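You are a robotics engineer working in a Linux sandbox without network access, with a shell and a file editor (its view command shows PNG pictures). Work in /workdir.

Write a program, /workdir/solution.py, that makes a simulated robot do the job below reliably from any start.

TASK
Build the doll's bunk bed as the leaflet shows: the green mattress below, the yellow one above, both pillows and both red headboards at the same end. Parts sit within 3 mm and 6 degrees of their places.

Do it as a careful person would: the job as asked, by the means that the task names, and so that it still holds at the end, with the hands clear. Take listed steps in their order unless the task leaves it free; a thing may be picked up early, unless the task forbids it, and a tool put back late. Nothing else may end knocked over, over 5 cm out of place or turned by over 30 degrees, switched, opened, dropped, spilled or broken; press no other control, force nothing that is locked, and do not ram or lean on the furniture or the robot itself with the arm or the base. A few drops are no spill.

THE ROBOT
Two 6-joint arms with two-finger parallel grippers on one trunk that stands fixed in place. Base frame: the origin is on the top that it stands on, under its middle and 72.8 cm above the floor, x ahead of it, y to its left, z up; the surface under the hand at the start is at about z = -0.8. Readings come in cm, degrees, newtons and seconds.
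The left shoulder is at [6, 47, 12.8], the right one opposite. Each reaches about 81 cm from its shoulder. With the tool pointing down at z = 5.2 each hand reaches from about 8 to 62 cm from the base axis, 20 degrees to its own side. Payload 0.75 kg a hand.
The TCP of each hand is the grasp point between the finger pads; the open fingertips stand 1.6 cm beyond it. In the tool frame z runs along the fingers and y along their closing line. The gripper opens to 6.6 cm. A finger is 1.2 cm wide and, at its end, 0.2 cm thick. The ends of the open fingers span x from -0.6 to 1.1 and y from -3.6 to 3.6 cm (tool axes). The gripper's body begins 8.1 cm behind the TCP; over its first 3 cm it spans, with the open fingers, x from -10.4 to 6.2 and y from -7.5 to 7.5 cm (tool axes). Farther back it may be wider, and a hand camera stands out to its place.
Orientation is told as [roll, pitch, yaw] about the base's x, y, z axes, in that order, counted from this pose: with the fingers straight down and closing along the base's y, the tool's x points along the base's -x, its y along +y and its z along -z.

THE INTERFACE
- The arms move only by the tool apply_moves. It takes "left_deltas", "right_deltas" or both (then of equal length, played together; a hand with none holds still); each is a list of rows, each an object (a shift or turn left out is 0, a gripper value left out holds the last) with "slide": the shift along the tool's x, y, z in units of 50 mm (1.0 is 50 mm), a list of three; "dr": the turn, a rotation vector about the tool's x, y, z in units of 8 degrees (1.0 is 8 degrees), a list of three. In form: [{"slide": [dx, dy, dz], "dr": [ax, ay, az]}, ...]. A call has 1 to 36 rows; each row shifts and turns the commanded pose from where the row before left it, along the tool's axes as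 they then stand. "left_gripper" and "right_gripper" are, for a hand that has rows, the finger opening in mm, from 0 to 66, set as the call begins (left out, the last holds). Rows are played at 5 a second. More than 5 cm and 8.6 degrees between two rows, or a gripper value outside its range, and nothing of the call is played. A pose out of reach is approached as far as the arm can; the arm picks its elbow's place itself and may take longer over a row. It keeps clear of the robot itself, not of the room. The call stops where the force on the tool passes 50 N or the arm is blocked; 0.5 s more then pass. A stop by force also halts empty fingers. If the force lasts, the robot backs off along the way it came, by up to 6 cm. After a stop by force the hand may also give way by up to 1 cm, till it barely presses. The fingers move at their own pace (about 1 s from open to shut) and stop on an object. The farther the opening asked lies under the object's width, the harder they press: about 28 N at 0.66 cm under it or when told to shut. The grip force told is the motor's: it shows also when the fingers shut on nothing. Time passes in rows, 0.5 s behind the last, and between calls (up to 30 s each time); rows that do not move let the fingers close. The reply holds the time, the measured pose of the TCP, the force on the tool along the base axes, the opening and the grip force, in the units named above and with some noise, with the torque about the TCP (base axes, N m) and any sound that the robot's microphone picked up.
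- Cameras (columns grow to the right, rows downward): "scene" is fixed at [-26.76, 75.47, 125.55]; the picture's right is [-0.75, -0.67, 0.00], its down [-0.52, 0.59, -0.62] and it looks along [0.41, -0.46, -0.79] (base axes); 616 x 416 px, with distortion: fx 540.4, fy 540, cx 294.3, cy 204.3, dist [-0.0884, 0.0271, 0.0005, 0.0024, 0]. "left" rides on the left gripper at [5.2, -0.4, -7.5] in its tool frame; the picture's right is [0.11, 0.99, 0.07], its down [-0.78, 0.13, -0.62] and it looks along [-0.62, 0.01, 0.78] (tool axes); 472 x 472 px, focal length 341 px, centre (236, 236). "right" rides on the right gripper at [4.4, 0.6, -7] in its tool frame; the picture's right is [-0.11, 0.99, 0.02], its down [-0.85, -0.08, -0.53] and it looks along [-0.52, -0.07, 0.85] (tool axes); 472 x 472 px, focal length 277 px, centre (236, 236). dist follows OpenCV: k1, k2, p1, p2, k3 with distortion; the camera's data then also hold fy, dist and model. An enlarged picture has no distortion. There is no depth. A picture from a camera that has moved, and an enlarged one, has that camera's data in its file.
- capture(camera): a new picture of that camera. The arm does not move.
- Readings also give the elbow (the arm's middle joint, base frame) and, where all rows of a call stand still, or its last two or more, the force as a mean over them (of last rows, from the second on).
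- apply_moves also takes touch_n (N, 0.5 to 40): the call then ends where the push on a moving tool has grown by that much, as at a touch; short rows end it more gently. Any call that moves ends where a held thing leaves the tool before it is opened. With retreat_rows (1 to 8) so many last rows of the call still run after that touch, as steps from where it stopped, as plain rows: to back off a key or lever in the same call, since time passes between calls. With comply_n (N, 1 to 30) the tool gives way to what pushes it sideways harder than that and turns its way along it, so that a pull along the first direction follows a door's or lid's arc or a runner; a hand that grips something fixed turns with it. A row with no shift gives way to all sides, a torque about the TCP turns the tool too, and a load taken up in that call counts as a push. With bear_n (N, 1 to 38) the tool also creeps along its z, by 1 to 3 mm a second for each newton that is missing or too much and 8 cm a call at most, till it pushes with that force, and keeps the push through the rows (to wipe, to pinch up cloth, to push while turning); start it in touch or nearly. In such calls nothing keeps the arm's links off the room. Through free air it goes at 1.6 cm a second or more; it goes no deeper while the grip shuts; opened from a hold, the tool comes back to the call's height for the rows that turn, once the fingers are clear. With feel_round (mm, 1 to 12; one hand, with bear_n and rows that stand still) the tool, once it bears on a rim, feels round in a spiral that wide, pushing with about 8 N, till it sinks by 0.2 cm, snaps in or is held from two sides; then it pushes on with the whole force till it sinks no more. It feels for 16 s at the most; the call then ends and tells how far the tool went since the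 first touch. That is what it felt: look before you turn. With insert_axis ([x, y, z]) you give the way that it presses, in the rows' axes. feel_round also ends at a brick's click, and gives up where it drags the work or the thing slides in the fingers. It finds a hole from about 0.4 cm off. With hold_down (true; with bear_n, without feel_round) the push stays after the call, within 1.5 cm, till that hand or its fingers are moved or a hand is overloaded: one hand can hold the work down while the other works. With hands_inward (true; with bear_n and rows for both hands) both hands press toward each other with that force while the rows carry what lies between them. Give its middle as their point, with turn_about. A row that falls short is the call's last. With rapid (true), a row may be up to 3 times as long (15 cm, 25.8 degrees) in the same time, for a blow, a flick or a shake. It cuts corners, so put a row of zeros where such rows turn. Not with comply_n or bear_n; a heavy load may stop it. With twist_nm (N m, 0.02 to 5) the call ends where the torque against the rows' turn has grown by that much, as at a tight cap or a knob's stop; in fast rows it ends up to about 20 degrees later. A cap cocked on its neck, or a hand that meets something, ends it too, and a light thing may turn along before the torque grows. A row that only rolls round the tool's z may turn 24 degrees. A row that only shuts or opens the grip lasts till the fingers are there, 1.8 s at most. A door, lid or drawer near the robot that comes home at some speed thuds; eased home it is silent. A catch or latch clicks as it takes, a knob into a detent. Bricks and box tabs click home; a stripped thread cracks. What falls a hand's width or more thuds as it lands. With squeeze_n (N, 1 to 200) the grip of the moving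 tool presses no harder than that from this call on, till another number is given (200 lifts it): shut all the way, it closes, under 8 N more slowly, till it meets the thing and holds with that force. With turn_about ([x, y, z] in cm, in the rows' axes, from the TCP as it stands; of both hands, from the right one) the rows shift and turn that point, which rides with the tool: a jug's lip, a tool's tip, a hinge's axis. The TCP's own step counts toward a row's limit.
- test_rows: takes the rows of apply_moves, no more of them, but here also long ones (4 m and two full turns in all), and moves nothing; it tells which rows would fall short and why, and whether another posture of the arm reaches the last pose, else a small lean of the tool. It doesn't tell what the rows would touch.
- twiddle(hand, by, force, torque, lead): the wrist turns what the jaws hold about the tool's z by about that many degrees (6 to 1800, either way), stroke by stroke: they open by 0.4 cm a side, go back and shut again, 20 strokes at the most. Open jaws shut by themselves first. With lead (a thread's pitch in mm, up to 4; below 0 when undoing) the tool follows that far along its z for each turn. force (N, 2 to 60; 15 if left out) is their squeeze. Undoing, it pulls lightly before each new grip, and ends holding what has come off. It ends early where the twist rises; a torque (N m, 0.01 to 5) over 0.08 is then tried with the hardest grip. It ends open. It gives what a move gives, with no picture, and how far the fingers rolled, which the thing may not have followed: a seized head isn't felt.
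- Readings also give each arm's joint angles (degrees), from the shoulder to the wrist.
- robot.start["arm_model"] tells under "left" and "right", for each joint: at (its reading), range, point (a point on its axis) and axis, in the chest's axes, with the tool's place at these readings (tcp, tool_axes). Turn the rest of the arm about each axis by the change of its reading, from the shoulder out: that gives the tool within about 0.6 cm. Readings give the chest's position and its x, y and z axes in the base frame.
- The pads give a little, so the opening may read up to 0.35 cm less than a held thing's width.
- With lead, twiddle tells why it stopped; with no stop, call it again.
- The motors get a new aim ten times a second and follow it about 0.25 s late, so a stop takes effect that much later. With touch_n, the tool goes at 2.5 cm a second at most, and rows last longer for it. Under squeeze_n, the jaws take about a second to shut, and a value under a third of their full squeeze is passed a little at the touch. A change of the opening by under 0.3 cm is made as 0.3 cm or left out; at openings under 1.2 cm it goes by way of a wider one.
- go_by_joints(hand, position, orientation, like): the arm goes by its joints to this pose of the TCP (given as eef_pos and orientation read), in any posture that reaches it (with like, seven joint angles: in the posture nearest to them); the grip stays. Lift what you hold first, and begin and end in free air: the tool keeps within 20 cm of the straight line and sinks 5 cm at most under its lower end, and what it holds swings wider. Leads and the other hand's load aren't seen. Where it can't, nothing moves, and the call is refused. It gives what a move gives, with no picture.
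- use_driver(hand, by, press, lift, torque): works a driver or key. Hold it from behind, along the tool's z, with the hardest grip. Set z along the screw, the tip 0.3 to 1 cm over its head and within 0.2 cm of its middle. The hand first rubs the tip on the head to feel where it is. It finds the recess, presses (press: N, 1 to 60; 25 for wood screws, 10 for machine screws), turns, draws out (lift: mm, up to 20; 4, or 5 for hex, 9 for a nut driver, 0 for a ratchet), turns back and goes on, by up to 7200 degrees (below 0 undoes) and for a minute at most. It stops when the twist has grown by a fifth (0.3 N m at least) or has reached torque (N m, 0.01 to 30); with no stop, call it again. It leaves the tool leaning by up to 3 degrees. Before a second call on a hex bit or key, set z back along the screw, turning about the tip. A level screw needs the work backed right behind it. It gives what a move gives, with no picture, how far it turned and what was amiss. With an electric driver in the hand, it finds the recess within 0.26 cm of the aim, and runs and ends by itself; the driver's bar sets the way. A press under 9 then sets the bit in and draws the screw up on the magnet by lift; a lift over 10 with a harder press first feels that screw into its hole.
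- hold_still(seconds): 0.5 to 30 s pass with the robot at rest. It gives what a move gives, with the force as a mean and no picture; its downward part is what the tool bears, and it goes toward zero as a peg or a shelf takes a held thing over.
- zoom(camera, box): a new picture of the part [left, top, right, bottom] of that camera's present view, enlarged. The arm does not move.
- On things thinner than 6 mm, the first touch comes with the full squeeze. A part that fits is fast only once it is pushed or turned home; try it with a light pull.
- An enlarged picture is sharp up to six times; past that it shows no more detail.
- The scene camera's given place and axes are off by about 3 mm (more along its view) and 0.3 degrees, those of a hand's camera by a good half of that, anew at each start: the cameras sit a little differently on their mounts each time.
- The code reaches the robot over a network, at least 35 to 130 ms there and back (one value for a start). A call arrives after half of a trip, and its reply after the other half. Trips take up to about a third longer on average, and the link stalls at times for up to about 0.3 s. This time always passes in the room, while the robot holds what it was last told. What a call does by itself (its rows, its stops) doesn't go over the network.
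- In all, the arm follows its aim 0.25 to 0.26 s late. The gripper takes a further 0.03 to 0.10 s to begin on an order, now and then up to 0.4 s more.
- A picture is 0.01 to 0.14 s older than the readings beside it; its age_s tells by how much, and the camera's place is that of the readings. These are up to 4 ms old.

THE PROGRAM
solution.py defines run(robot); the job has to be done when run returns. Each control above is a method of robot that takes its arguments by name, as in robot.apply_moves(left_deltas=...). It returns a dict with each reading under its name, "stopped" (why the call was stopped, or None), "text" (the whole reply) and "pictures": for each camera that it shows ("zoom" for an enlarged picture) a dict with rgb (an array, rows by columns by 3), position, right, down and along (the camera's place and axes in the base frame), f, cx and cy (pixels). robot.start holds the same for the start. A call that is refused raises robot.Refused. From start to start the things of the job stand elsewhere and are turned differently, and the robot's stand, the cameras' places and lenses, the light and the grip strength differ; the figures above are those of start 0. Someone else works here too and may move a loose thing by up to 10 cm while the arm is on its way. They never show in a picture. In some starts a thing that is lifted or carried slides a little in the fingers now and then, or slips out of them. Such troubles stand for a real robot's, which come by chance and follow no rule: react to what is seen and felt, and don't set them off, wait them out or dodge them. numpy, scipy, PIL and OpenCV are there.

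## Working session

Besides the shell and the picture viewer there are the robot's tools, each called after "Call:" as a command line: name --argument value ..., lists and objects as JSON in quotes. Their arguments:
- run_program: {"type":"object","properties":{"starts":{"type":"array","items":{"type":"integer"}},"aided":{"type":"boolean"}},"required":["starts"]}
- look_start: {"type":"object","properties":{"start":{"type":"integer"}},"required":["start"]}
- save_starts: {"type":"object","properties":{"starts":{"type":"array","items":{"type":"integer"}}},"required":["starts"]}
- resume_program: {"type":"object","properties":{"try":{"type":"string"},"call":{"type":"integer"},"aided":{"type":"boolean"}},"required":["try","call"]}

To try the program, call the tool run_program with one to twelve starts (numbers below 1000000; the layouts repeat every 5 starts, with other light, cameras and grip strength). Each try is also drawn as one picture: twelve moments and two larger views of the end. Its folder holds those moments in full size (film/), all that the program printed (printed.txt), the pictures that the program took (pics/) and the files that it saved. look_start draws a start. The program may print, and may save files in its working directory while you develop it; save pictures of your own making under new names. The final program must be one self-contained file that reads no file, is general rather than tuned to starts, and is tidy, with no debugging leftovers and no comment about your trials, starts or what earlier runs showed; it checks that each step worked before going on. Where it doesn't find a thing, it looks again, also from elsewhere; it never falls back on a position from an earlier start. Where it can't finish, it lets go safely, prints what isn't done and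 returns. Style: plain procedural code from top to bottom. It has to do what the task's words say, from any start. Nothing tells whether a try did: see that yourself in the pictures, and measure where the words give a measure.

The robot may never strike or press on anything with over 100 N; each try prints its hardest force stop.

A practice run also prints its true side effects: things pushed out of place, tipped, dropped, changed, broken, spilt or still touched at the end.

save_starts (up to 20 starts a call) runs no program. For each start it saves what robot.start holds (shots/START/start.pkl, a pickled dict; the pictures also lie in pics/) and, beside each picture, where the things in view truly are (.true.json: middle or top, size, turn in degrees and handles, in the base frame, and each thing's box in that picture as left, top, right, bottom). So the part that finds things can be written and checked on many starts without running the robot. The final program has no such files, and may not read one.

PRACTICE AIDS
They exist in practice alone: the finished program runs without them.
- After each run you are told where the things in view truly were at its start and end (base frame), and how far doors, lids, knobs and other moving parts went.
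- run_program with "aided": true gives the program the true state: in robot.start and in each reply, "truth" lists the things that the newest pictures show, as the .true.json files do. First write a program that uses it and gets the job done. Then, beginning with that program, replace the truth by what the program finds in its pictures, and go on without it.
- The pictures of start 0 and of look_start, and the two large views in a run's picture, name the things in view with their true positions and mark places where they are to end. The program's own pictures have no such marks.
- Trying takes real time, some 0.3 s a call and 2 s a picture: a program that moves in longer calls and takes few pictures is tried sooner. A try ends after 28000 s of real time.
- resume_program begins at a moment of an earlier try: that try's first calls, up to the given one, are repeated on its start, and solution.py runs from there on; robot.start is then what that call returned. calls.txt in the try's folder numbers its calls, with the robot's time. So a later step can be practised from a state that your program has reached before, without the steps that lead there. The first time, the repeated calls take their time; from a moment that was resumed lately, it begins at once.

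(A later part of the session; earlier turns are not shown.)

Call:
run_program --starts '[1]' --aided true

```text
start 1: the program ran to its end; ended at 5 s after 12 calls; force stops 0; side effects: none; picture: runs/002_start1/film.png
truly, at the start (base frame, cm): bed post middle [42.7, 25.9, 5.2], turned -1.0 degrees; bed post middle [42.4, 22.1, 5.2], turned 104.0 degrees; bed post middle [42.1, 18.2, 5.2], turned -67.0 degrees; bed post middle [41.8, 14.4, 5.2], turned -43.0 degrees; upper bunk frame middle [33.8, 21.0, 2.5], turned 84.0 degrees; bed slat middle [19.5, -16.7, 1.3], turned -95.0 degrees; bed slat middle [19.1, -21.5, 1.3], turned 85.0 degrees; bed slat middle [18.7, -26.3, 1.3], turned 85.0 degrees; green mattress middle [22.1, 21.8, 1.5], turned -95.0 degrees; yellow mattress middle [21.5, -34.8, 1.5], turned -5.0 degrees; guard rail middle [32.7, -21.2, 2.5], turned 85.0 degrees; bunk ladder middle [32.7, -33.3, 7.4], turned -95.0 degrees; lower bunk frame middle [24.1, -1.1, 3.1], turned -95.0 degrees; blue work board middle [31.4, -1.7, 0.8], turned -95.0 degrees; leaflet middle [61.0, 34.6, 12.6], turned -95.0 degrees
truly, at the end (base frame, cm): bed post middle [42.7, 25.9, 5.2], turned -1.0 degrees; bed post middle [42.4, 22.1, 5.2], turned 104.0 degrees; bed post middle [42.1, 18.2, 5.2], turned -67.0 degrees; bed post middle [41.8, 14.4, 5.2], turned -43.0 degrees; upper bunk frame middle [33.8, 21.0, 2.5], turned 84.0 degrees; bed slat middle [19.5, -16.7, 1.3], turned -95.0 degrees; bed slat middle [19.1, -21.5, 1.3], turned 85.0 degrees; bed slat middle [18.7, -26.3, 1.3], turned 85.0 degrees; yellow mattress middle [21.5, -34.8, 1.5], turned -5.0 degrees; guard rail middle [32.7, -21.2, 2.5], turned 85.0 degrees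; bunk ladder middle [32.7, -33.3, 7.4], turned -95.0 degrees; lower bunk frame middle [24.1, -1.1, 3.1], turned -95.0 degrees; blue work board middle [31.4, -1.7, 0.8], turned -95.0 degrees; leaflet middle [61.0, 34.6, 12.6], turned -95.0 degrees
, 'foot_top_z': [0.2, 2.8]}, {'name': 'yellow mattress', 'centre': [21.5, -34.8, 1.5], 'size': [14.1, 5.5, 2.6], 'yaw': -5.0, 'tilt': 0, 'foot_top_z': [0.2, 2.8]}, {'name': 'guard rail', 'centre': [32.7, -21.2, 2.5], 'size': [7.7, 1.0, 3.9], 'yaw': 85.0, 'tilt': 0, 'foot_top_z': [0.6, 4.5]}, {'name': 'bunk ladder', 'centre': [32.7, -33.3, 7.4], 'size': [3.6, 1.8, 13.8], 'yaw': -95.0, 'tilt': 3, 'foot_top_z': [0.4, 14.3]}, {'name': 'lower bunk frame', 'centre': [24.1, -1.1, 3.1], 'size': [17.2, 8.5, 5.8], 'yaw': -95.0, 'tilt': 0, 'foot_top_z': [0.2, 6.0]}, {'name': 'blue work board', 'centre': [31.4, -1.7, 0.8], 'size': [77.2, 30.9, 3.0], 'yaw': -95.0, 'tilt': 0, 'foot_top_z': [-0.7, 2.3]}, {'name': 'leaflet', 'centre': [61.0, 34.6, 12.6], 'size': [42.0, 19.3, 26.5], 'yaw': -95.0, 'tilt': 0, 'foot_top_z': [-0.7, 25.9]}]
2.03 times; it has an f, cx and cy of its own
{'position': array([-38.95, 107.41,  84.57]), 'right': array([-0.8177, -0.5756,  0.    ]), 'down': array([-0.2852,  0.4051, -0.8687]), 'along': array([ 0.5   , -0.7103, -0.4954]), 'f': 1077.3, 'cx': 611.5, 'cy': 166.0, 'age_s': 0.081, 'rgb': (417, 616, 3)}
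left cmd [32. 37. 24.] [0, -35, -5] got [31.99, 37.35, 24.23] [-0.5, -34.6, -4.6] [3.7, -3.4, 3.1] 2.8 None []
t: 2.8
left_eef_pos: [31.99, 37.35, 24.23]
left_orientation: [-0.5, -34.6, -4.6]
left_wrist_force: [3.7, -3.4, 3.1]
left_mean force: [3.29, -2.73, 3.24]
left_ft_torque: [0.13, 0.15, 0.07]
left_opening: 6.59
left_grasp_force: 0.1
left_joint angles: [30.1, -36.3, 0.0, 126.0, -15.9, 59.4, 29.7]
left_elbow: [-5.19, 53.51, 40.48]
right_eef_pos: [32.11, -15.03, 26.07]
right_orientation: [-0.5, 0.5, -0.4]
right_wrist_force: [-1.2, -0.8, -1.6]
right_mean force: [-0.57, -0.87, -1.38]
right_ft_torque: [0.07, -0.15, -0.05]
right_opening: 6.59
right_grasp_force: 0.0
right_joint angles: [50.7, 11.8, 0.0, 68.4, 0.1, 100.6, 51.1]
right_elbow: [13.59, -37.7, 40.91]
left joints allow a turn about the tool's z of: [200.0, -140.0]
chest position: [0.0, 0.0, 12.8]
chest axes: [[1.0, 0.0, 0.0], [0.0, 1.0, 0.0], [0.0, 0.0, 1.0]]
{'position': array([24.16, 37.2 , 27.36]), 'right': array([ 0.0776,  0.9965, -0.0326]), 'down': array([ 0.4132, -0.0024,  0.9106]), 'along': array([ 0.9073, -0.0842, -0.4119]), 'f': 623.9, 'cx': 236.0, 'cy': 236.0, 'age_s': 0.018, 'rgb': (472, 472, 3)} None
left cmd [30. 37. 20.] [0, -50, -5] got [29.96, 37.21, 19.98] [-0.6, -49.9, -4.1] [3.9, -2.5, 2.4] 4.7 None []
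taken dict_keys(['stopped', 'text', 'taken', 'truth', 'pictures'])
```

```bash
cd /workdir && ls -R runs/002_start1 | head -80; cat runs/002_start1/calls.txt; cat > dev/mont.py <<'EOF'
import sys
from PIL import Image
def mont(files,out,cols=3,scale=1.0):
    ims=[Image.open(f).convert('RGB') if isinstance(f,str) else Image.fromarray(f) for f in files]
    if scale!=1: ims=[i.resize((int(i.width*scale),int(i.height*scale)),Image.LANCZOS) for i in ims]
    w=max(i.width for i in ims);h=max(i.height for i in ims)
    cols=min(cols,len(ims))
    W=Image.new('RGB',(w*cols,h*((len(ims)+cols-1)//cols)))
    for i,im in enumerate(ims): W.paste(im,((i%cols)*w,(i//cols)*h))
    W.save(out)
if __name__=='__main__':
    mont(sys.argv[4:],sys.argv[1],int(sys.argv[2]),float(sys.argv[3]))
EOF
python3 dev/mont.py pics/m.png 3 1 $(ls runs/002_start1/pics/*zoom*.png | head -9)
```

```text
runs/002_start1:
calls.txt
film
film.png
log.pkl
pics
printed.txt
solution.py

runs/002_start1/film:
00_0s.png
01_0s.png
02_0s.png
03_5s.png
04_5s.png
05_5s.png
06_5s.png
07_5s.png
08_5s.png
09_5s.png
10_5s.png
11_5s.png

runs/002_start1/pics:
000_left.json
000_left.png
000_right.json
000_right.png
000_scene.json
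000_scene.png
001_zoom.json
001_zoom.png
003_zoom.json
003_zoom.png
004_zoom.json
004_zoom.png
005_zoom.json
005_zoom.png
006_zoom.json
006_zoom.png
008_zoom.json
008_zoom.png
009_zoom.json
009_zoom.png
010_zoom.json
010_zoom.png
011_zoom.json
011_zoom.png
012_left.json
012_left.png
1 0.1 s zoom
2 2.8 s apply_moves
3 2.9 s zoom
4 3.0 s zoom
5 3.0 s zoom
6 3.1 s zoom
7 4.7 s apply_moves
8 4.8 s zoom
9 4.8 s zoom
10 4.9 s zoom
11 5.0 s zoom
12 5.1 s capture
```

View /workdir/pics/m.png

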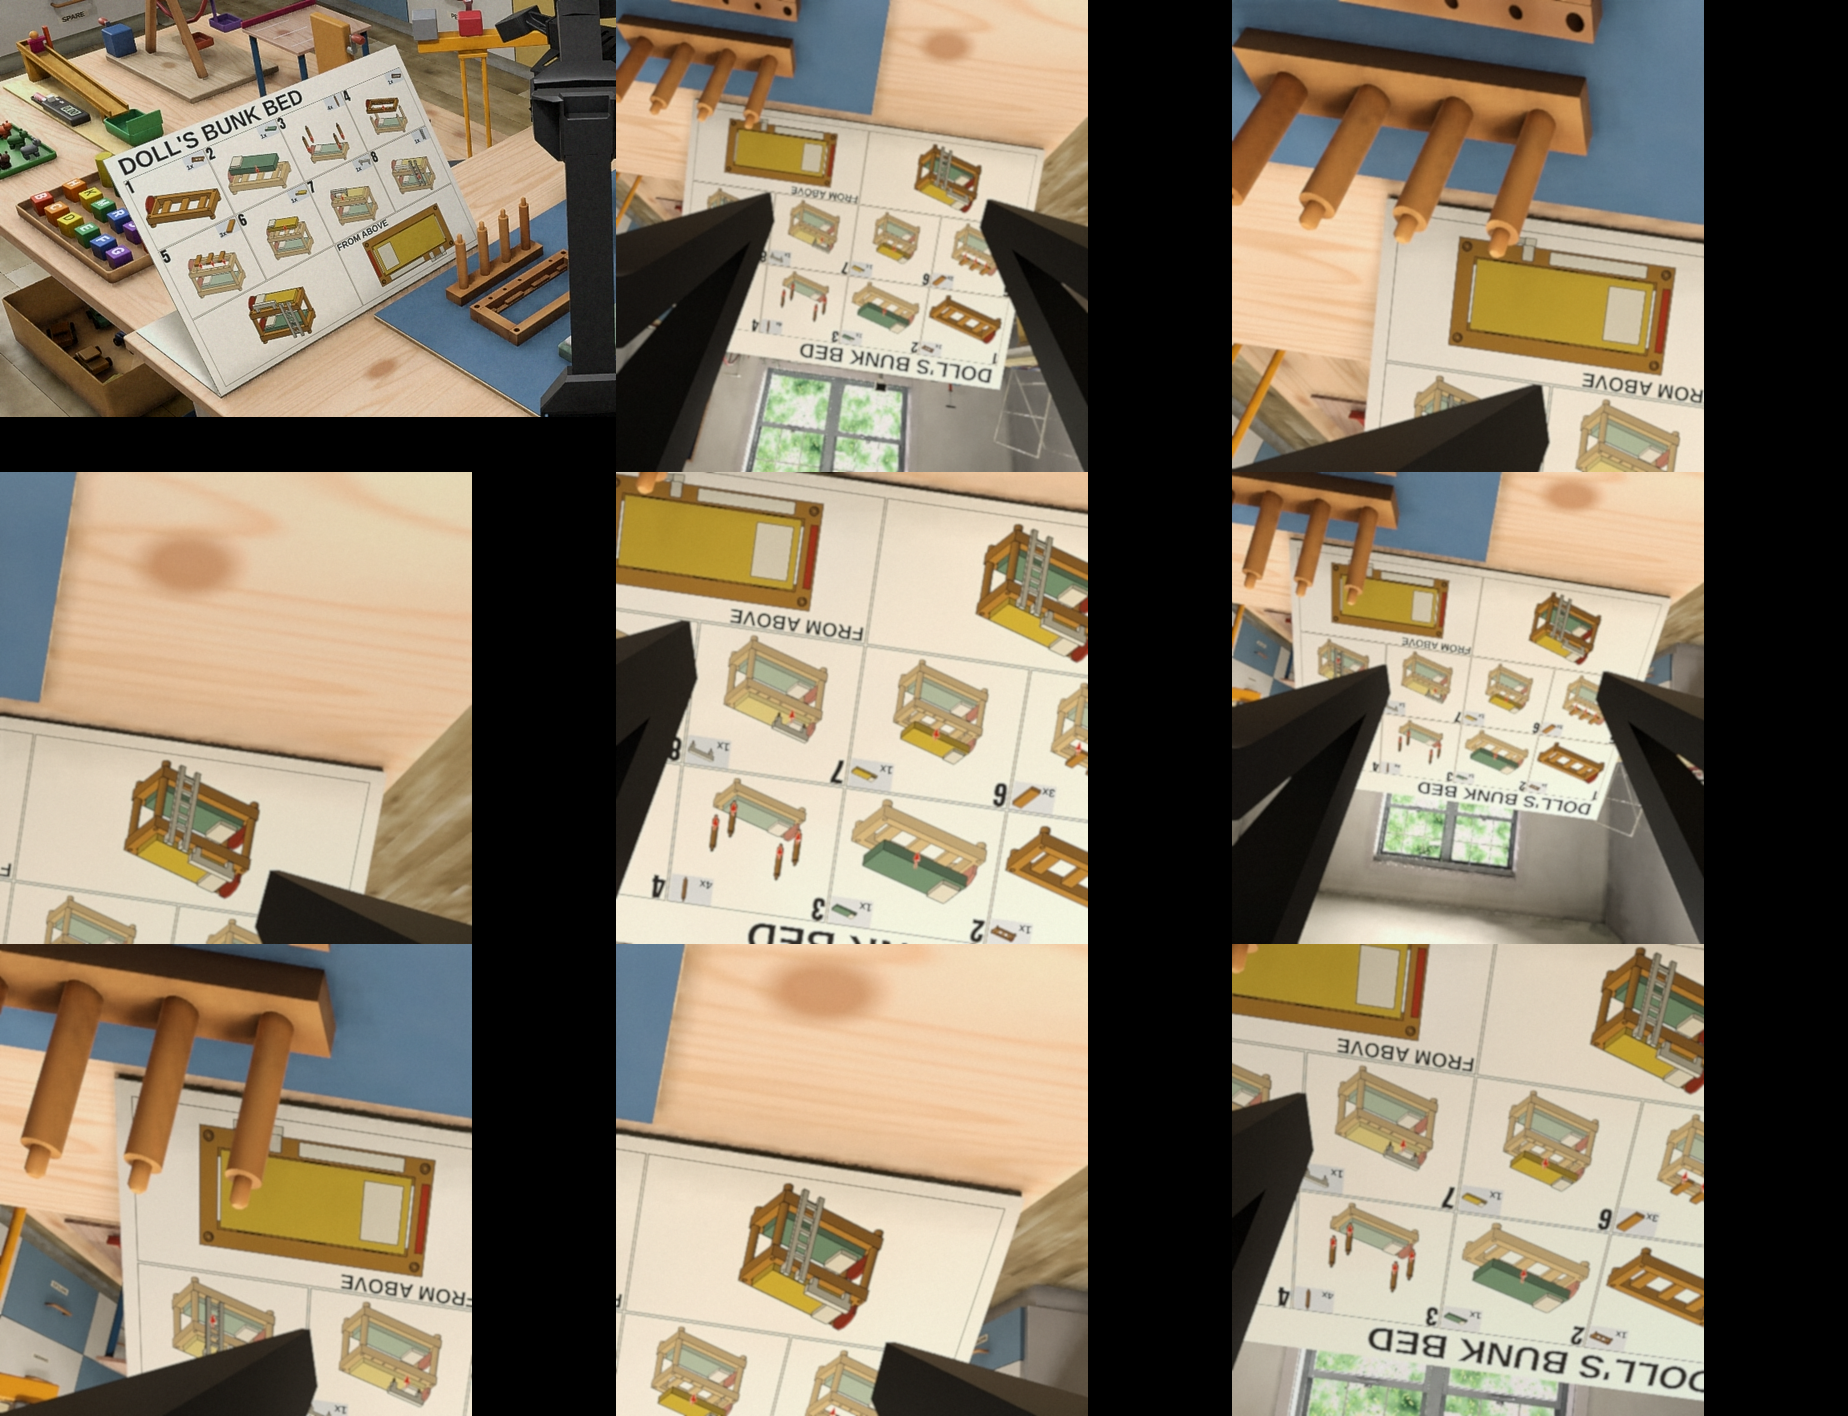

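View /workdir/runs/002_start1/film.png

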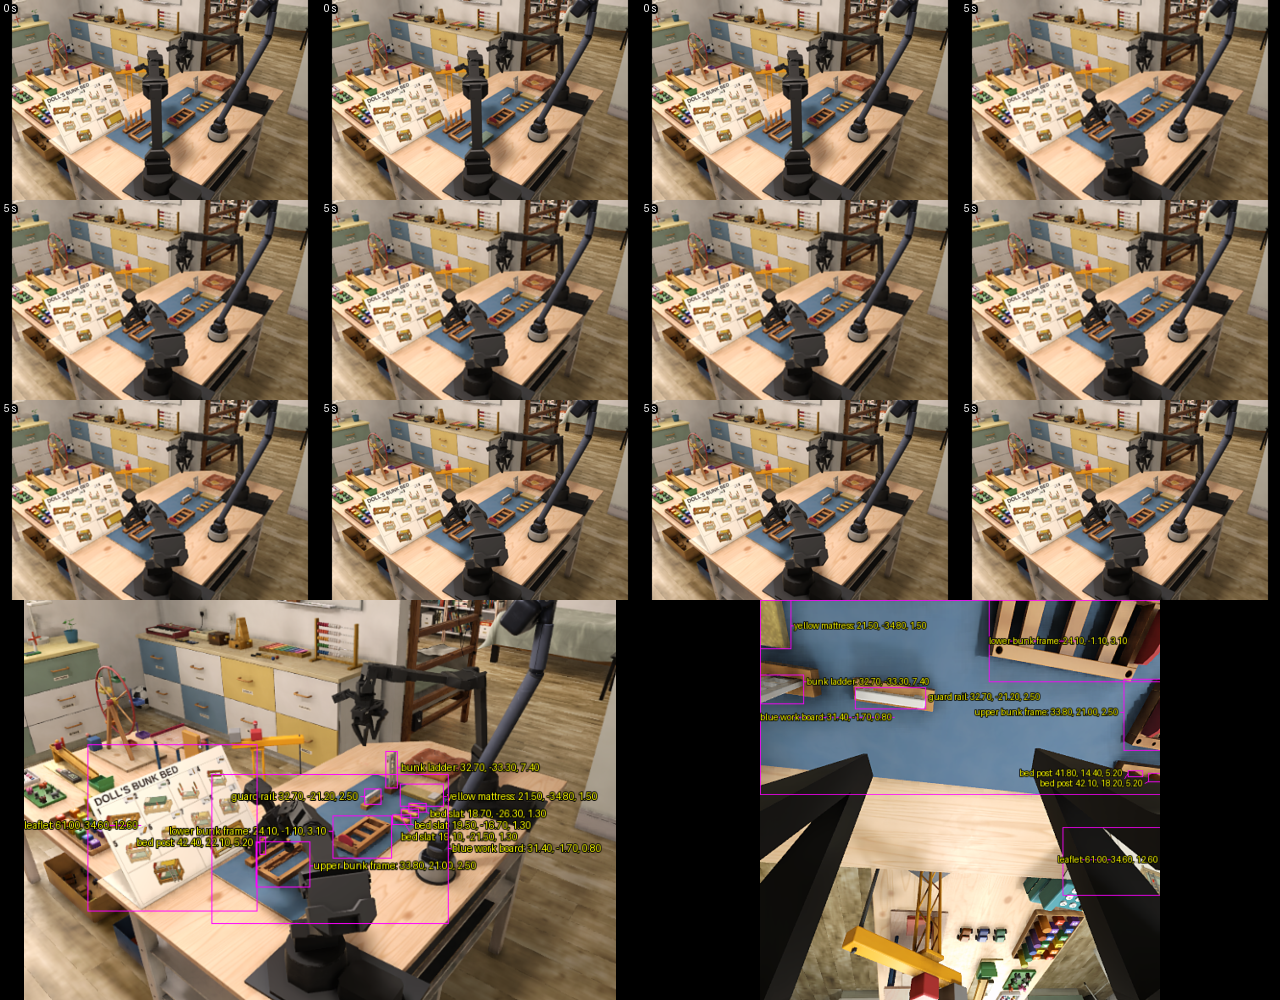

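```bash
cd /workdir && cat > dev/lib0.py <<'EOF'
import numpy as np, pickle, time, cv2
from scipy.spatial.transform import Rotation as Rot
R0=np.diag([-1.,1.,-1.])
def ori(rpy): return Rot.from_euler('xyz',rpy,degrees=True).as_matrix()@R0
class D:
    def __init__(s,robot):
        s.robot=robot; st=robot.start; s.log=[]; s.last=st
        s.cmd={h:(np.array(st[h+'_eef_pos']),ori(st[h+'_orientation'])) for h in ('left','right')}
        s.T={}
        for t in st.get('truth',[]): s.T.setdefault(t['name'],[]).append(t)
    def go(s,h,p,rpy,step=3,still=2,**kw):
        p0,Ra=s.cmd[h]; p=np.array(p,float); Rb=ori(rpy) if np.ndim(rpy)==1 else rpy
        rv=Rot.from_matrix(Ra.T@Rb).as_rotvec()
        n=int(max(1,np.ceil(np.linalg.norm(p-p0)/step),np.ceil(np.degrees(np.linalg.norm(rv))/7)))
        rows=[];R=Ra
        for i in range(n):
            rows.append({'slide':list(R.T@(p-p0)/n/5),'dr':list(np.degrees(rv)/n/8)})
            R=R@Rot.from_rotvec(rv/n).as_matrix()
        rows+= [{'slide':[0,0,0]}]*still
        r=s.robot.apply_moves(**{h+'_deltas':rows},**kw)
        s.cmd[h]=(p,Rb); s.last=r
        print(h,'cmd',p.round(2),np.round(Rot.from_matrix(Rb@R0).as_euler('xyz',degrees=True),1),'got',r[h+'_eef_pos'],r[h+'_orientation'],r[h+'_wrist_force'],r[h+'_opening'],r['t'],r['stopped'])
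        return r
    def cap(s,h,name):
        r=s.robot.capture(camera=h); p=r['pictures'][h]
        s.log.append(dict(name=name,hand=h,pic=p,read={k:v for k,v in s.last.items() if k not in('pictures','truth')},truth=r.get('truth')))
        cv2.imwrite(name+'.png',p['rgb'][:,:,::-1])
        return p
    def zoom_at(s,h,p,X,rad,name):
        d=np.array(X)-p['position'];z=d@p['along'];u=p['cx']+p['f']*(d@p['right'])/z;v=p['cy']+p['f']*(d@p['down'])/z
        H,W=p['rgb'].shape[:2]
        w=min(max(p['f']*rad/z,W/12),H/2)
        u=np.clip(u,w,W-w);v=np.clip(v,w,H-w)
        r=s.robot.zoom(camera=h,box=[int(u-w),int(v-w),int(u+w),int(v+w)]);q=r['pictures']['zoom']
        s.log.append(dict(name=name,hand=h,pic=q,read={k:v for k,v in s.last.items() if k not in('pictures','truth')},truth=r.get('truth')))
        cv2.imwrite(name+'.png',q['rgb'][:,:,::-1])
        return q
    def save(s): pickle.dump(s.log,open('log.pkl','wb'))
EOF
cat dev/lib0.py > solution.py; cat >> solution.py <<'EOF'
def run(robot):
    d=D(robot); C=lambda n,i=0:np.array(d.T[n][i]['centre'])
    d.go('left',[36,35,27],[0,-40,-5])
    p=d.cap('left','leaf')
    L=C('leaflet'); a=np.radians(-5); ey=np.array([-np.sin(a),np.cos(a),0]); up=np.array([np.cos(a)*.45,np.sin(a)*.45,.89])
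    L=L-np.array([np.cos(a),np.sin(a),0])*3
    for i,(u,v,r) in enumerate([(10,-9.5,6),(-10,-9.5,7),(15,-1,5),(-5,-1,5),(-15,-1,5),(-15,7,5)]):
        d.zoom_at('left',p,L+ey*u+up*v,r,f'leaf{i}')
    # top views
    U=C('upper bunk frame')
    d.go('left',U+[0,0,16],[0,25,-5]); p=d.cap('left','up'); d.zoom_at('left',p,U,10,'up0'); d.zoom_at('left',p,U+[0,4.5,0],5,'up1'); d.zoom_at('left',p,U-[0,4.5,0],5,'up2')
    d.go('left',U+[-8,0,9],[0,0,-5]); p=d.cap('left','upb'); d.zoom_at('left',p,U+[0,4.5,0],5,'upb1'); d.zoom_at('left',p,U-[0,4.5,0],5,'upb2')
    G=C('green mattress')
    d.go('left',G+[-3,0,14],[0,10,-5]); p=d.cap('left','gr'); d.zoom_at('left',p,G,8,'gr0')
    B=C('lower bunk frame')
    d.go('right',[28,-25,26],[0,0,0])
    d.go('left',B+[0,0,16],[0,25,-5]); p=d.cap('left','lo'); d.zoom_at('left',p,B,10,'lo0'); d.zoom_at('left',p,B+[0,4.5,0],5,'lo1'); d.zoom_at('left',p,B-[0,4.5,0],5,'lo2')
    d.go('left',[28,25,22],[0,0,0])
    S=C('bed slat',1)
    d.go('right',S+[0,0,18],[0,20,-5]); p=d.cap('right','sl'); d.zoom_at('right',p,S,8,'sl0'); d.zoom_at('right',p,C('yellow mattress'),8,'ye0'); d.zoom_at('right',p,C('guard rail'),5,'gu0');d.zoom_at('right',p,C('bunk ladder'),8,'la0')
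    d.go('right',[24,-12,18],[0,0,-45])
    d.go('right',[22,-12,12],[0,-10,-60]); p=d.cap('right','sb'); d.zoom_at('right',p,C('guard rail'),5,'gu1');d.zoom_at('right',p,C('bunk ladder'),8,'la1');d.zoom_at('right',p,C('bunk ladder')+[0,0,5],3,'la2');d.zoom_at('right',p,S,6,'sl1')
    d.go('right',[35,-5,25],[0,0,0])
    p=robot.start['pictures']['scene']
    for n,r in (('lower bunk frame',9),('upper bunk frame',9),('guard rail',9),('bunk ladder',9),('bed slat',9)):
        d.zoom_at('scene',p,C(n),r,'sc_'+n.split()[0])
    d.save()
EOF
```

```text
(no output)
```

Call:
run_program --starts '[1]' --aided true

```text
start 1: the program ran to its end; ended at 28 s after 46 calls; force stops 0; side effects: none; picture: runs/003_start1/film.png
truly, at the start (base frame, cm): bed post middle [42.7, 25.9, 5.2], turned -1.0 degrees; bed post middle [42.4, 22.1, 5.2], turned 104.0 degrees; bed post middle [42.1, 18.2, 5.2], turned -67.0 degrees; bed post middle [41.8, 14.4, 5.2], turned -43.0 degrees; upper bunk frame middle [33.8, 21.0, 2.5], turned 84.0 degrees; bed slat middle [19.5, -16.7, 1.3], turned -95.0 degrees; bed slat middle [19.1, -21.5, 1.3], turned 85.0 degrees; bed slat middle [18.7, -26.3, 1.3], turned 85.0 degrees; green mattress middle [22.1, 21.8, 1.5], turned -95.0 degrees; yellow mattress middle [21.5, -34.8, 1.5], turned -5.0 degrees; guard rail middle [32.7, -21.2, 2.5], turned 85.0 degrees; bunk ladder middle [32.7, -33.3, 7.4], turned -95.0 degrees; lower bunk frame middle [24.1, -1.1, 3.1], turned -95.0 degrees; blue work board middle [31.4, -1.7, 0.8], turned -95.0 degrees; leaflet middle [61.0, 34.6, 12.6], turned -95.0 degrees
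truly, at the end (base frame, cm): bed post middle [42.7, 25.9, 5.2], turned -1.0 degrees; bed post middle [42.4, 22.1, 5.2], turned 104.0 degrees; bed post middle [42.1, 18.2, 5.2], turned -67.0 degrees; bed post middle [41.8, 14.4, 5.2], turned -43.0 degrees; upper bunk frame middle [33.8, 21.0, 2.5], turned 84.0 degrees; bed slat middle [19.5, -16.7, 1.3], turned -95.0 degrees; bed slat middle [19.1, -21.5, 1.3], turned 85.0 degrees; bed slat middle [18.7, -26.3, 1.3], turned 85.0 degrees; green mattress middle [22.1, 21.8, 1.5], turned -95.0 degrees; yellow mattress middle [21.5, -34.8, 1.5], turned -5.0 degrees; guard rail middle [32.7, -21.2, 2.5], turned 85.0 degrees; bunk ladder middle [32.7, -33.3, 7.4], turned -95.0 degrees; lower bunk frame middle [24.1, -1.1, 3.1], turned -95.0 degrees; blue work board middle [31.4, -1.7, 0.8], turned -95.0 degrees; leaflet middle [61.0, 34.6, 12.6], turned -95.0 degrees
left cmd [36. 35. 27.] [  0. -40.  -5.] got [36.08, 35.33, 27.0] [-0.5, -39.6, -4.7] [4.2, -3.4, 3.2] 6.59 2.6 None
left cmd [33.8 21.  18.5] [ 0. 25. -5.] got [33.67, 21.14, 18.66] [-0.3, 24.6, -4.9] [-5.7, 5.1, -2.9] 6.59 6.2 None
left cmd [25.8 21.  11.5] [ 0.  0. -5.] got [25.82, 20.75, 11.03] [0.4, 0.5, -5.1] [4.4, -5.8, 0.0] 6.59 8.3 None
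left cmd [19.1 21.8 15.5] [-0. 10. -5.] got [19.23, 21.77, 15.2] [0.6, 9.9, -5.0] [0.8, -2.5, -2.3] 6.59 10.1 None
right cmd [ 28. -25.  26.] [0. 0. 0.] got [28.42, -24.6, 25.71] [-0.5, 0.5, 0.0] [5.1, 6.0, 4.8] 6.59 12.1 None
left cmd [24.1 -1.1 19.1] [ 0. 25. -5.] got [24.04, -0.88, 19.77] [-0.5, 24.1, -5.0] [-1.9, 2.5, 0.3] 6.59 14.8 None
left cmd [28. 25. 22.] [0. 0. 0.] got [28.19, 24.94, 21.67] [0.4, 0.4, -0.1] [4.5, -5.2, 1.8] 6.59 18.0 None
right cmd [ 19.1 -21.5  19.3] [ 0. 20. -5.] got [19.38, -21.65, 19.71] [0.8, 19.4, -4.5] [2.8, 0.5, 3.7] 6.59 19.8 None
right cmd [ 24. -12.  18.] [  0.   0. -45.] got [23.91, -12.41, 18.25] [0.4, 0.0, -44.9] [-3.7, -7.6, -3.4] 6.59 22.6 None
right cmd [ 22. -12.  12.] [  0. -10. -60.] got [22.22, -11.96, 12.89] [1.1, -9.7, -60.4] [0.1, 1.8, 2.4] 6.59 24.2 None
right cmd [35. -5. 25.] [0. 0. 0.] got [34.82, -4.8, 25.56] [0.5, -0.6, -0.1] [1.1, 3.3, 3.3] 6.59 27.4 None
```

```bash
cd /workdir/runs/003_start1 && python3 -c "
from PIL import Image
for i in range(6): Image.open(f'leaf{i}.png').rotate(180).save(f'r_leaf{i}.png')
" && python3 ../../dev/mont.py /workdir/pics/m.png 3 1 r_leaf?.png && python3 ../../dev/mont.py /workdir/pics/m2.png 3 1 up0.png up1.png up2.png gr0.png upb1.png upb2.png lo0.png lo1.png lo2.png && python3 ../../dev/mont.py /workdir/pics/m3.png 4 1 sl0.png ye0.png gu0.png la0.png sl1.png gu1.png la1.png la2.png
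```

```text
(no output)
```

View /workdir/pics/m.png

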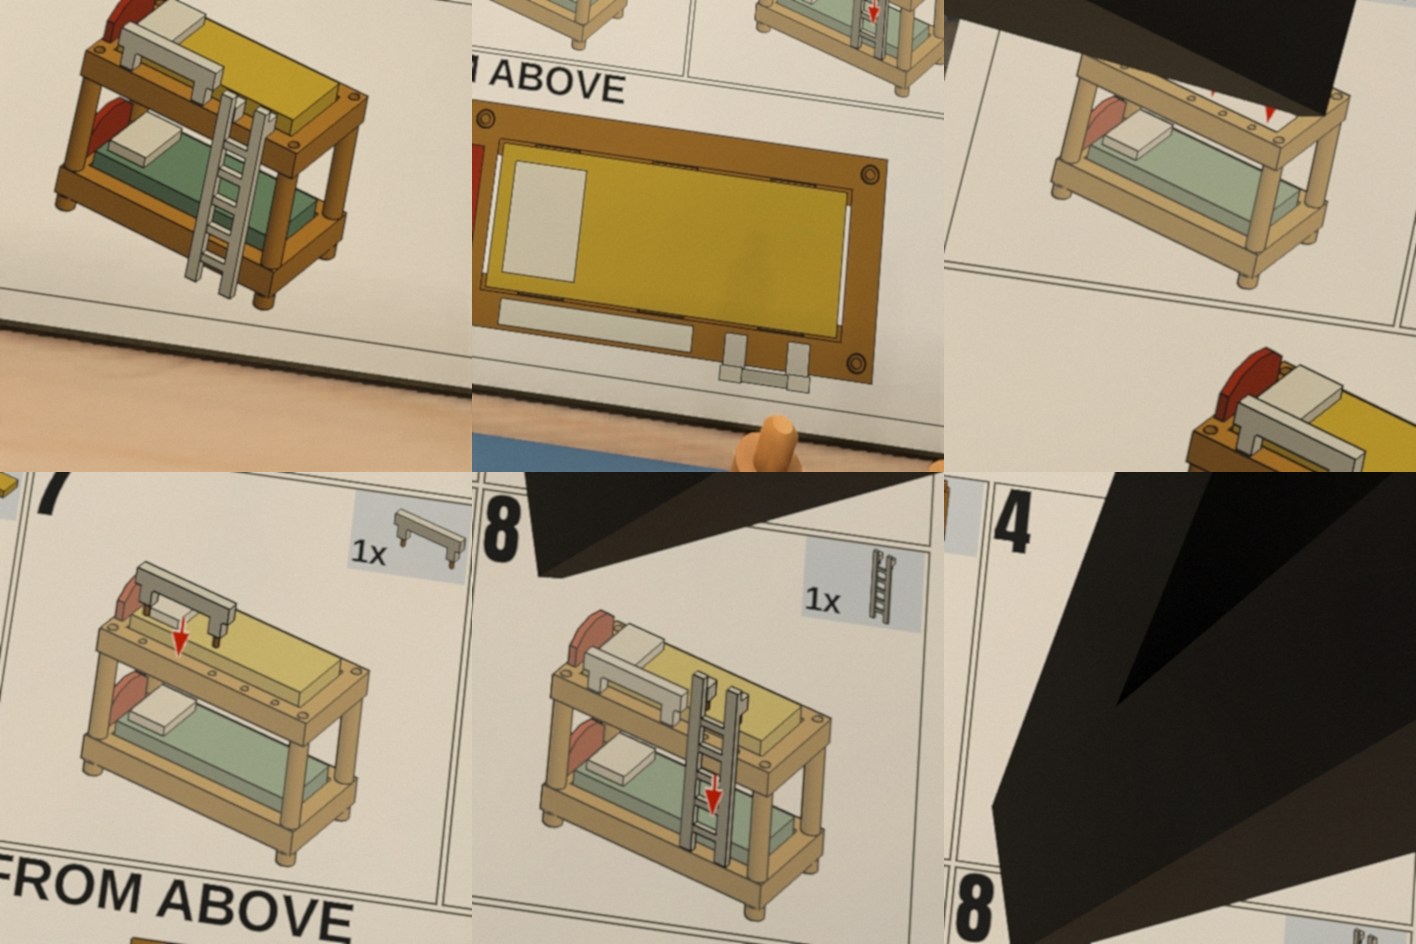

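View /workdir/pics/m2.png

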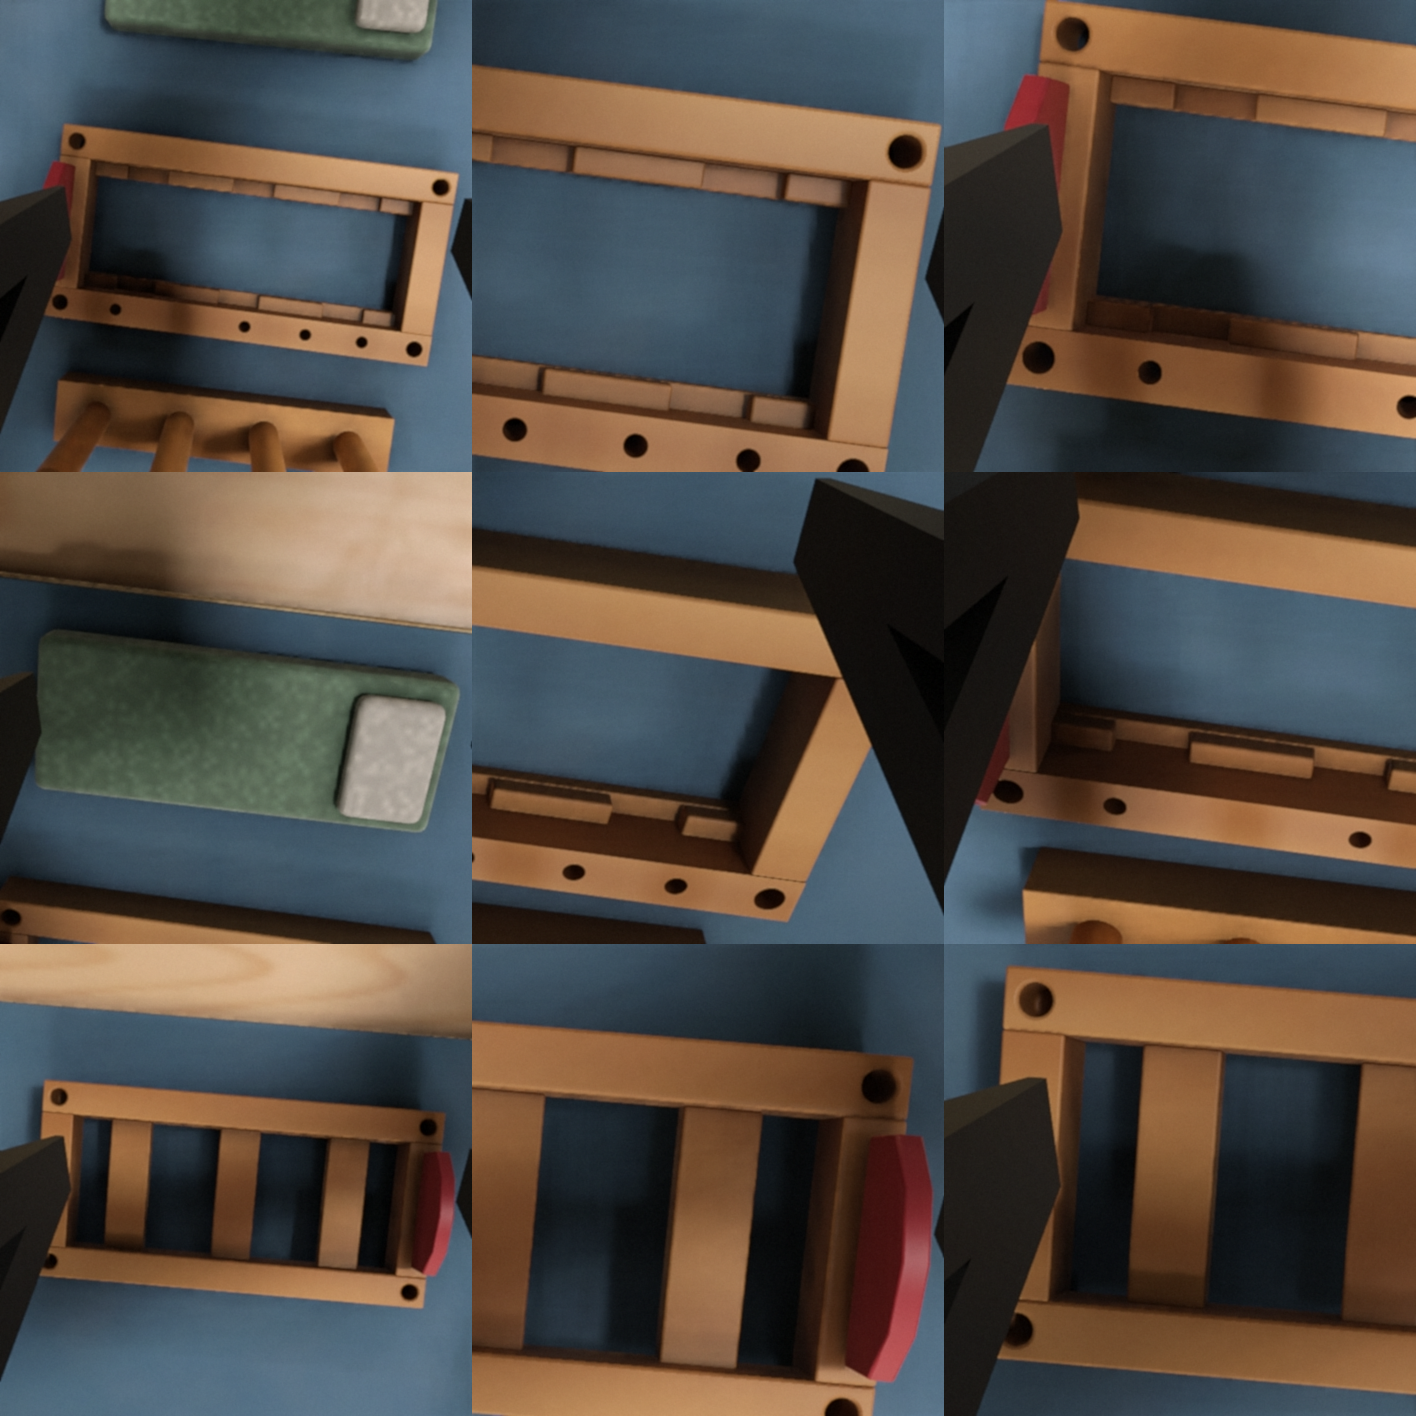

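View /workdir/pics/m3.png

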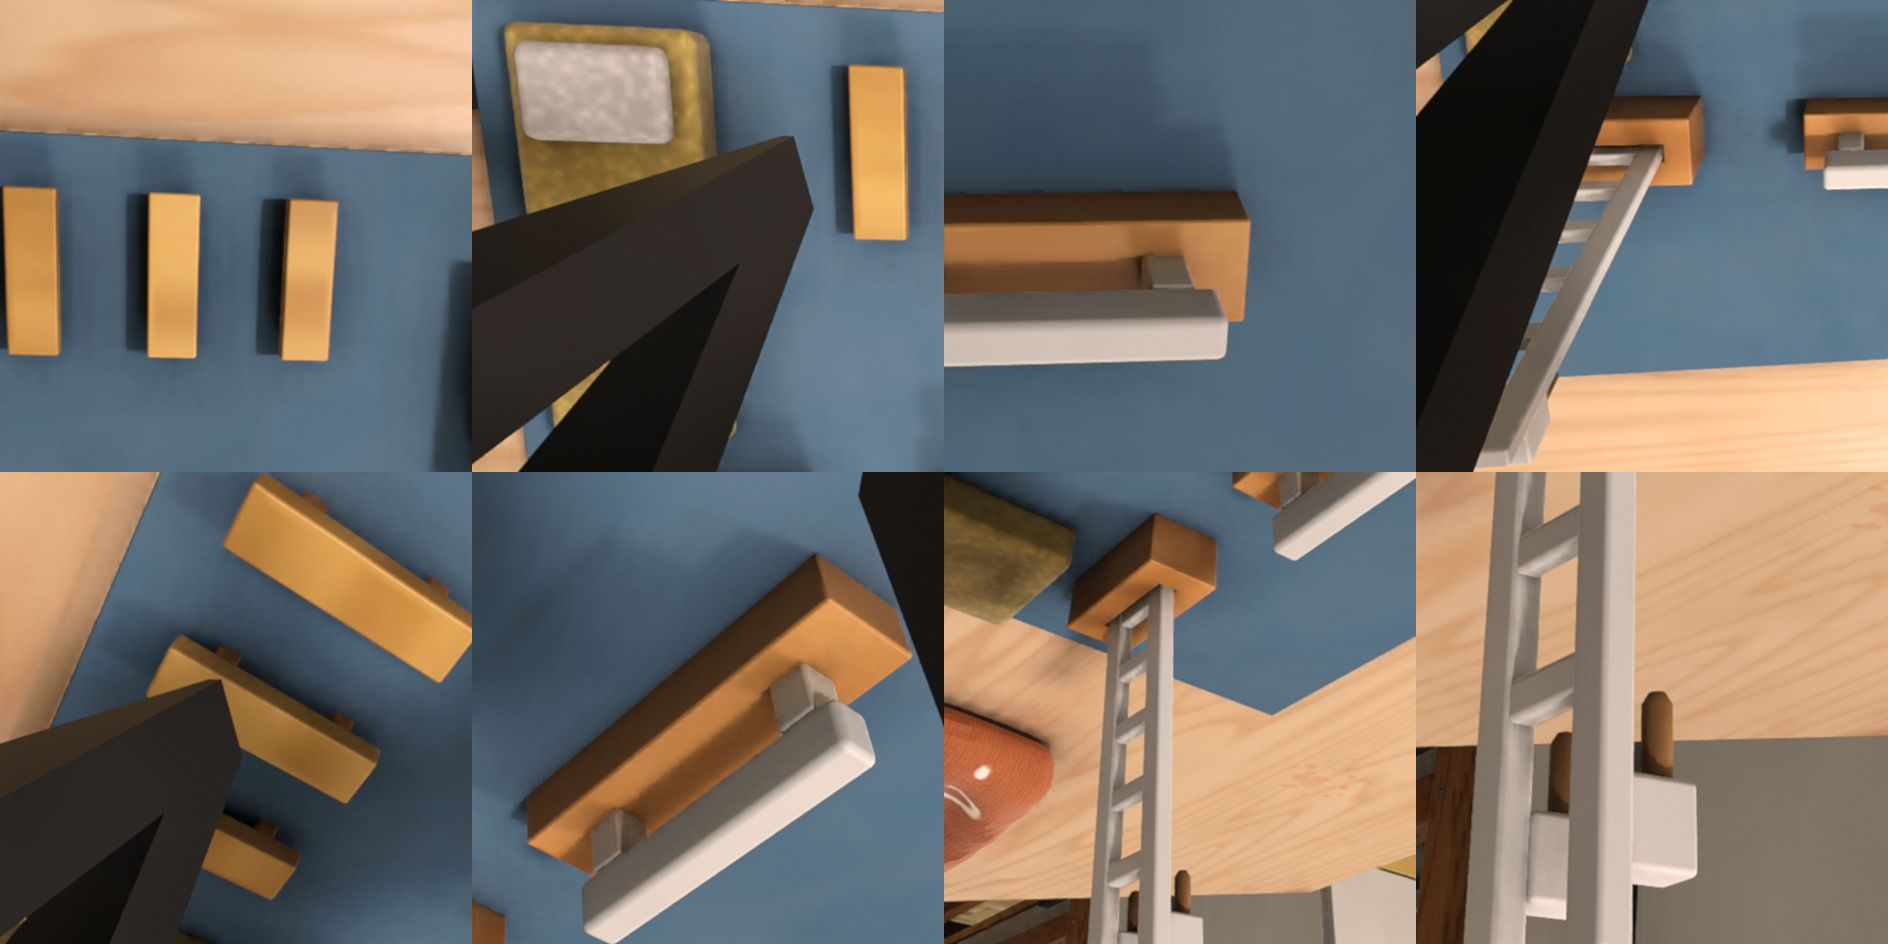

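```bash
cd /workdir
cat dev/lib0.py > solution.py; cat >> solution.py <<'EOF'
def run(robot):
    d=D(robot); C=lambda n,i=0:np.array(d.T[n][i]['centre'])
    B=C('lower bunk frame'); rng=np.random.default_rng(1)
    pickle.dump(robot.start,open('start.pkl','wb'))
    for h,sg in (('left',1),('right',-1)):
        o='right' if h=='left' else 'left'
        d.go(o,[28,-sg*32,28],[0,0,0])
        k=0
        for yaw in (0,-45*sg,-90*sg,-135*sg,-180*sg,-90*sg,0,45*sg,90*sg):
            for j in range(3):
                pitch=[0,rng.uniform(5,25),rng.uniform(-25,-5)][j]; roll=[0,1,1][j]*rng.uniform(-12,12)
                R=Rot.from_euler('z',yaw,degrees=True).as_matrix()@ori([roll,pitch,0])
                dist=rng.uniform(12,20)
                p=B-R@np.array([-1.5,rng.uniform(-2,2),dist])
                d.go(h,p,R)
                pic=dict(robot.start['pictures'][h]); 
                R1=ori(robot.start[h+'_orientation']);p1=np.array(robot.start[h+'_eef_pos']);R2=ori(d.last[h+'_orientation']);p2=np.array(d.last[h+'_eef_pos'])
                for a in('right','down','along'): pic[a]=R2@R1.T@pic[a]
                pic['position']=p2+R2@R1.T@(pic['position']-p1)
                d.zoom_at(h,pic,B,12,f'{h}{k:02d}');k+=1
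        d.go(h,[28,sg*10,26],[0,0,0])
    d.save()
EOF
```

```text
(no output)
```

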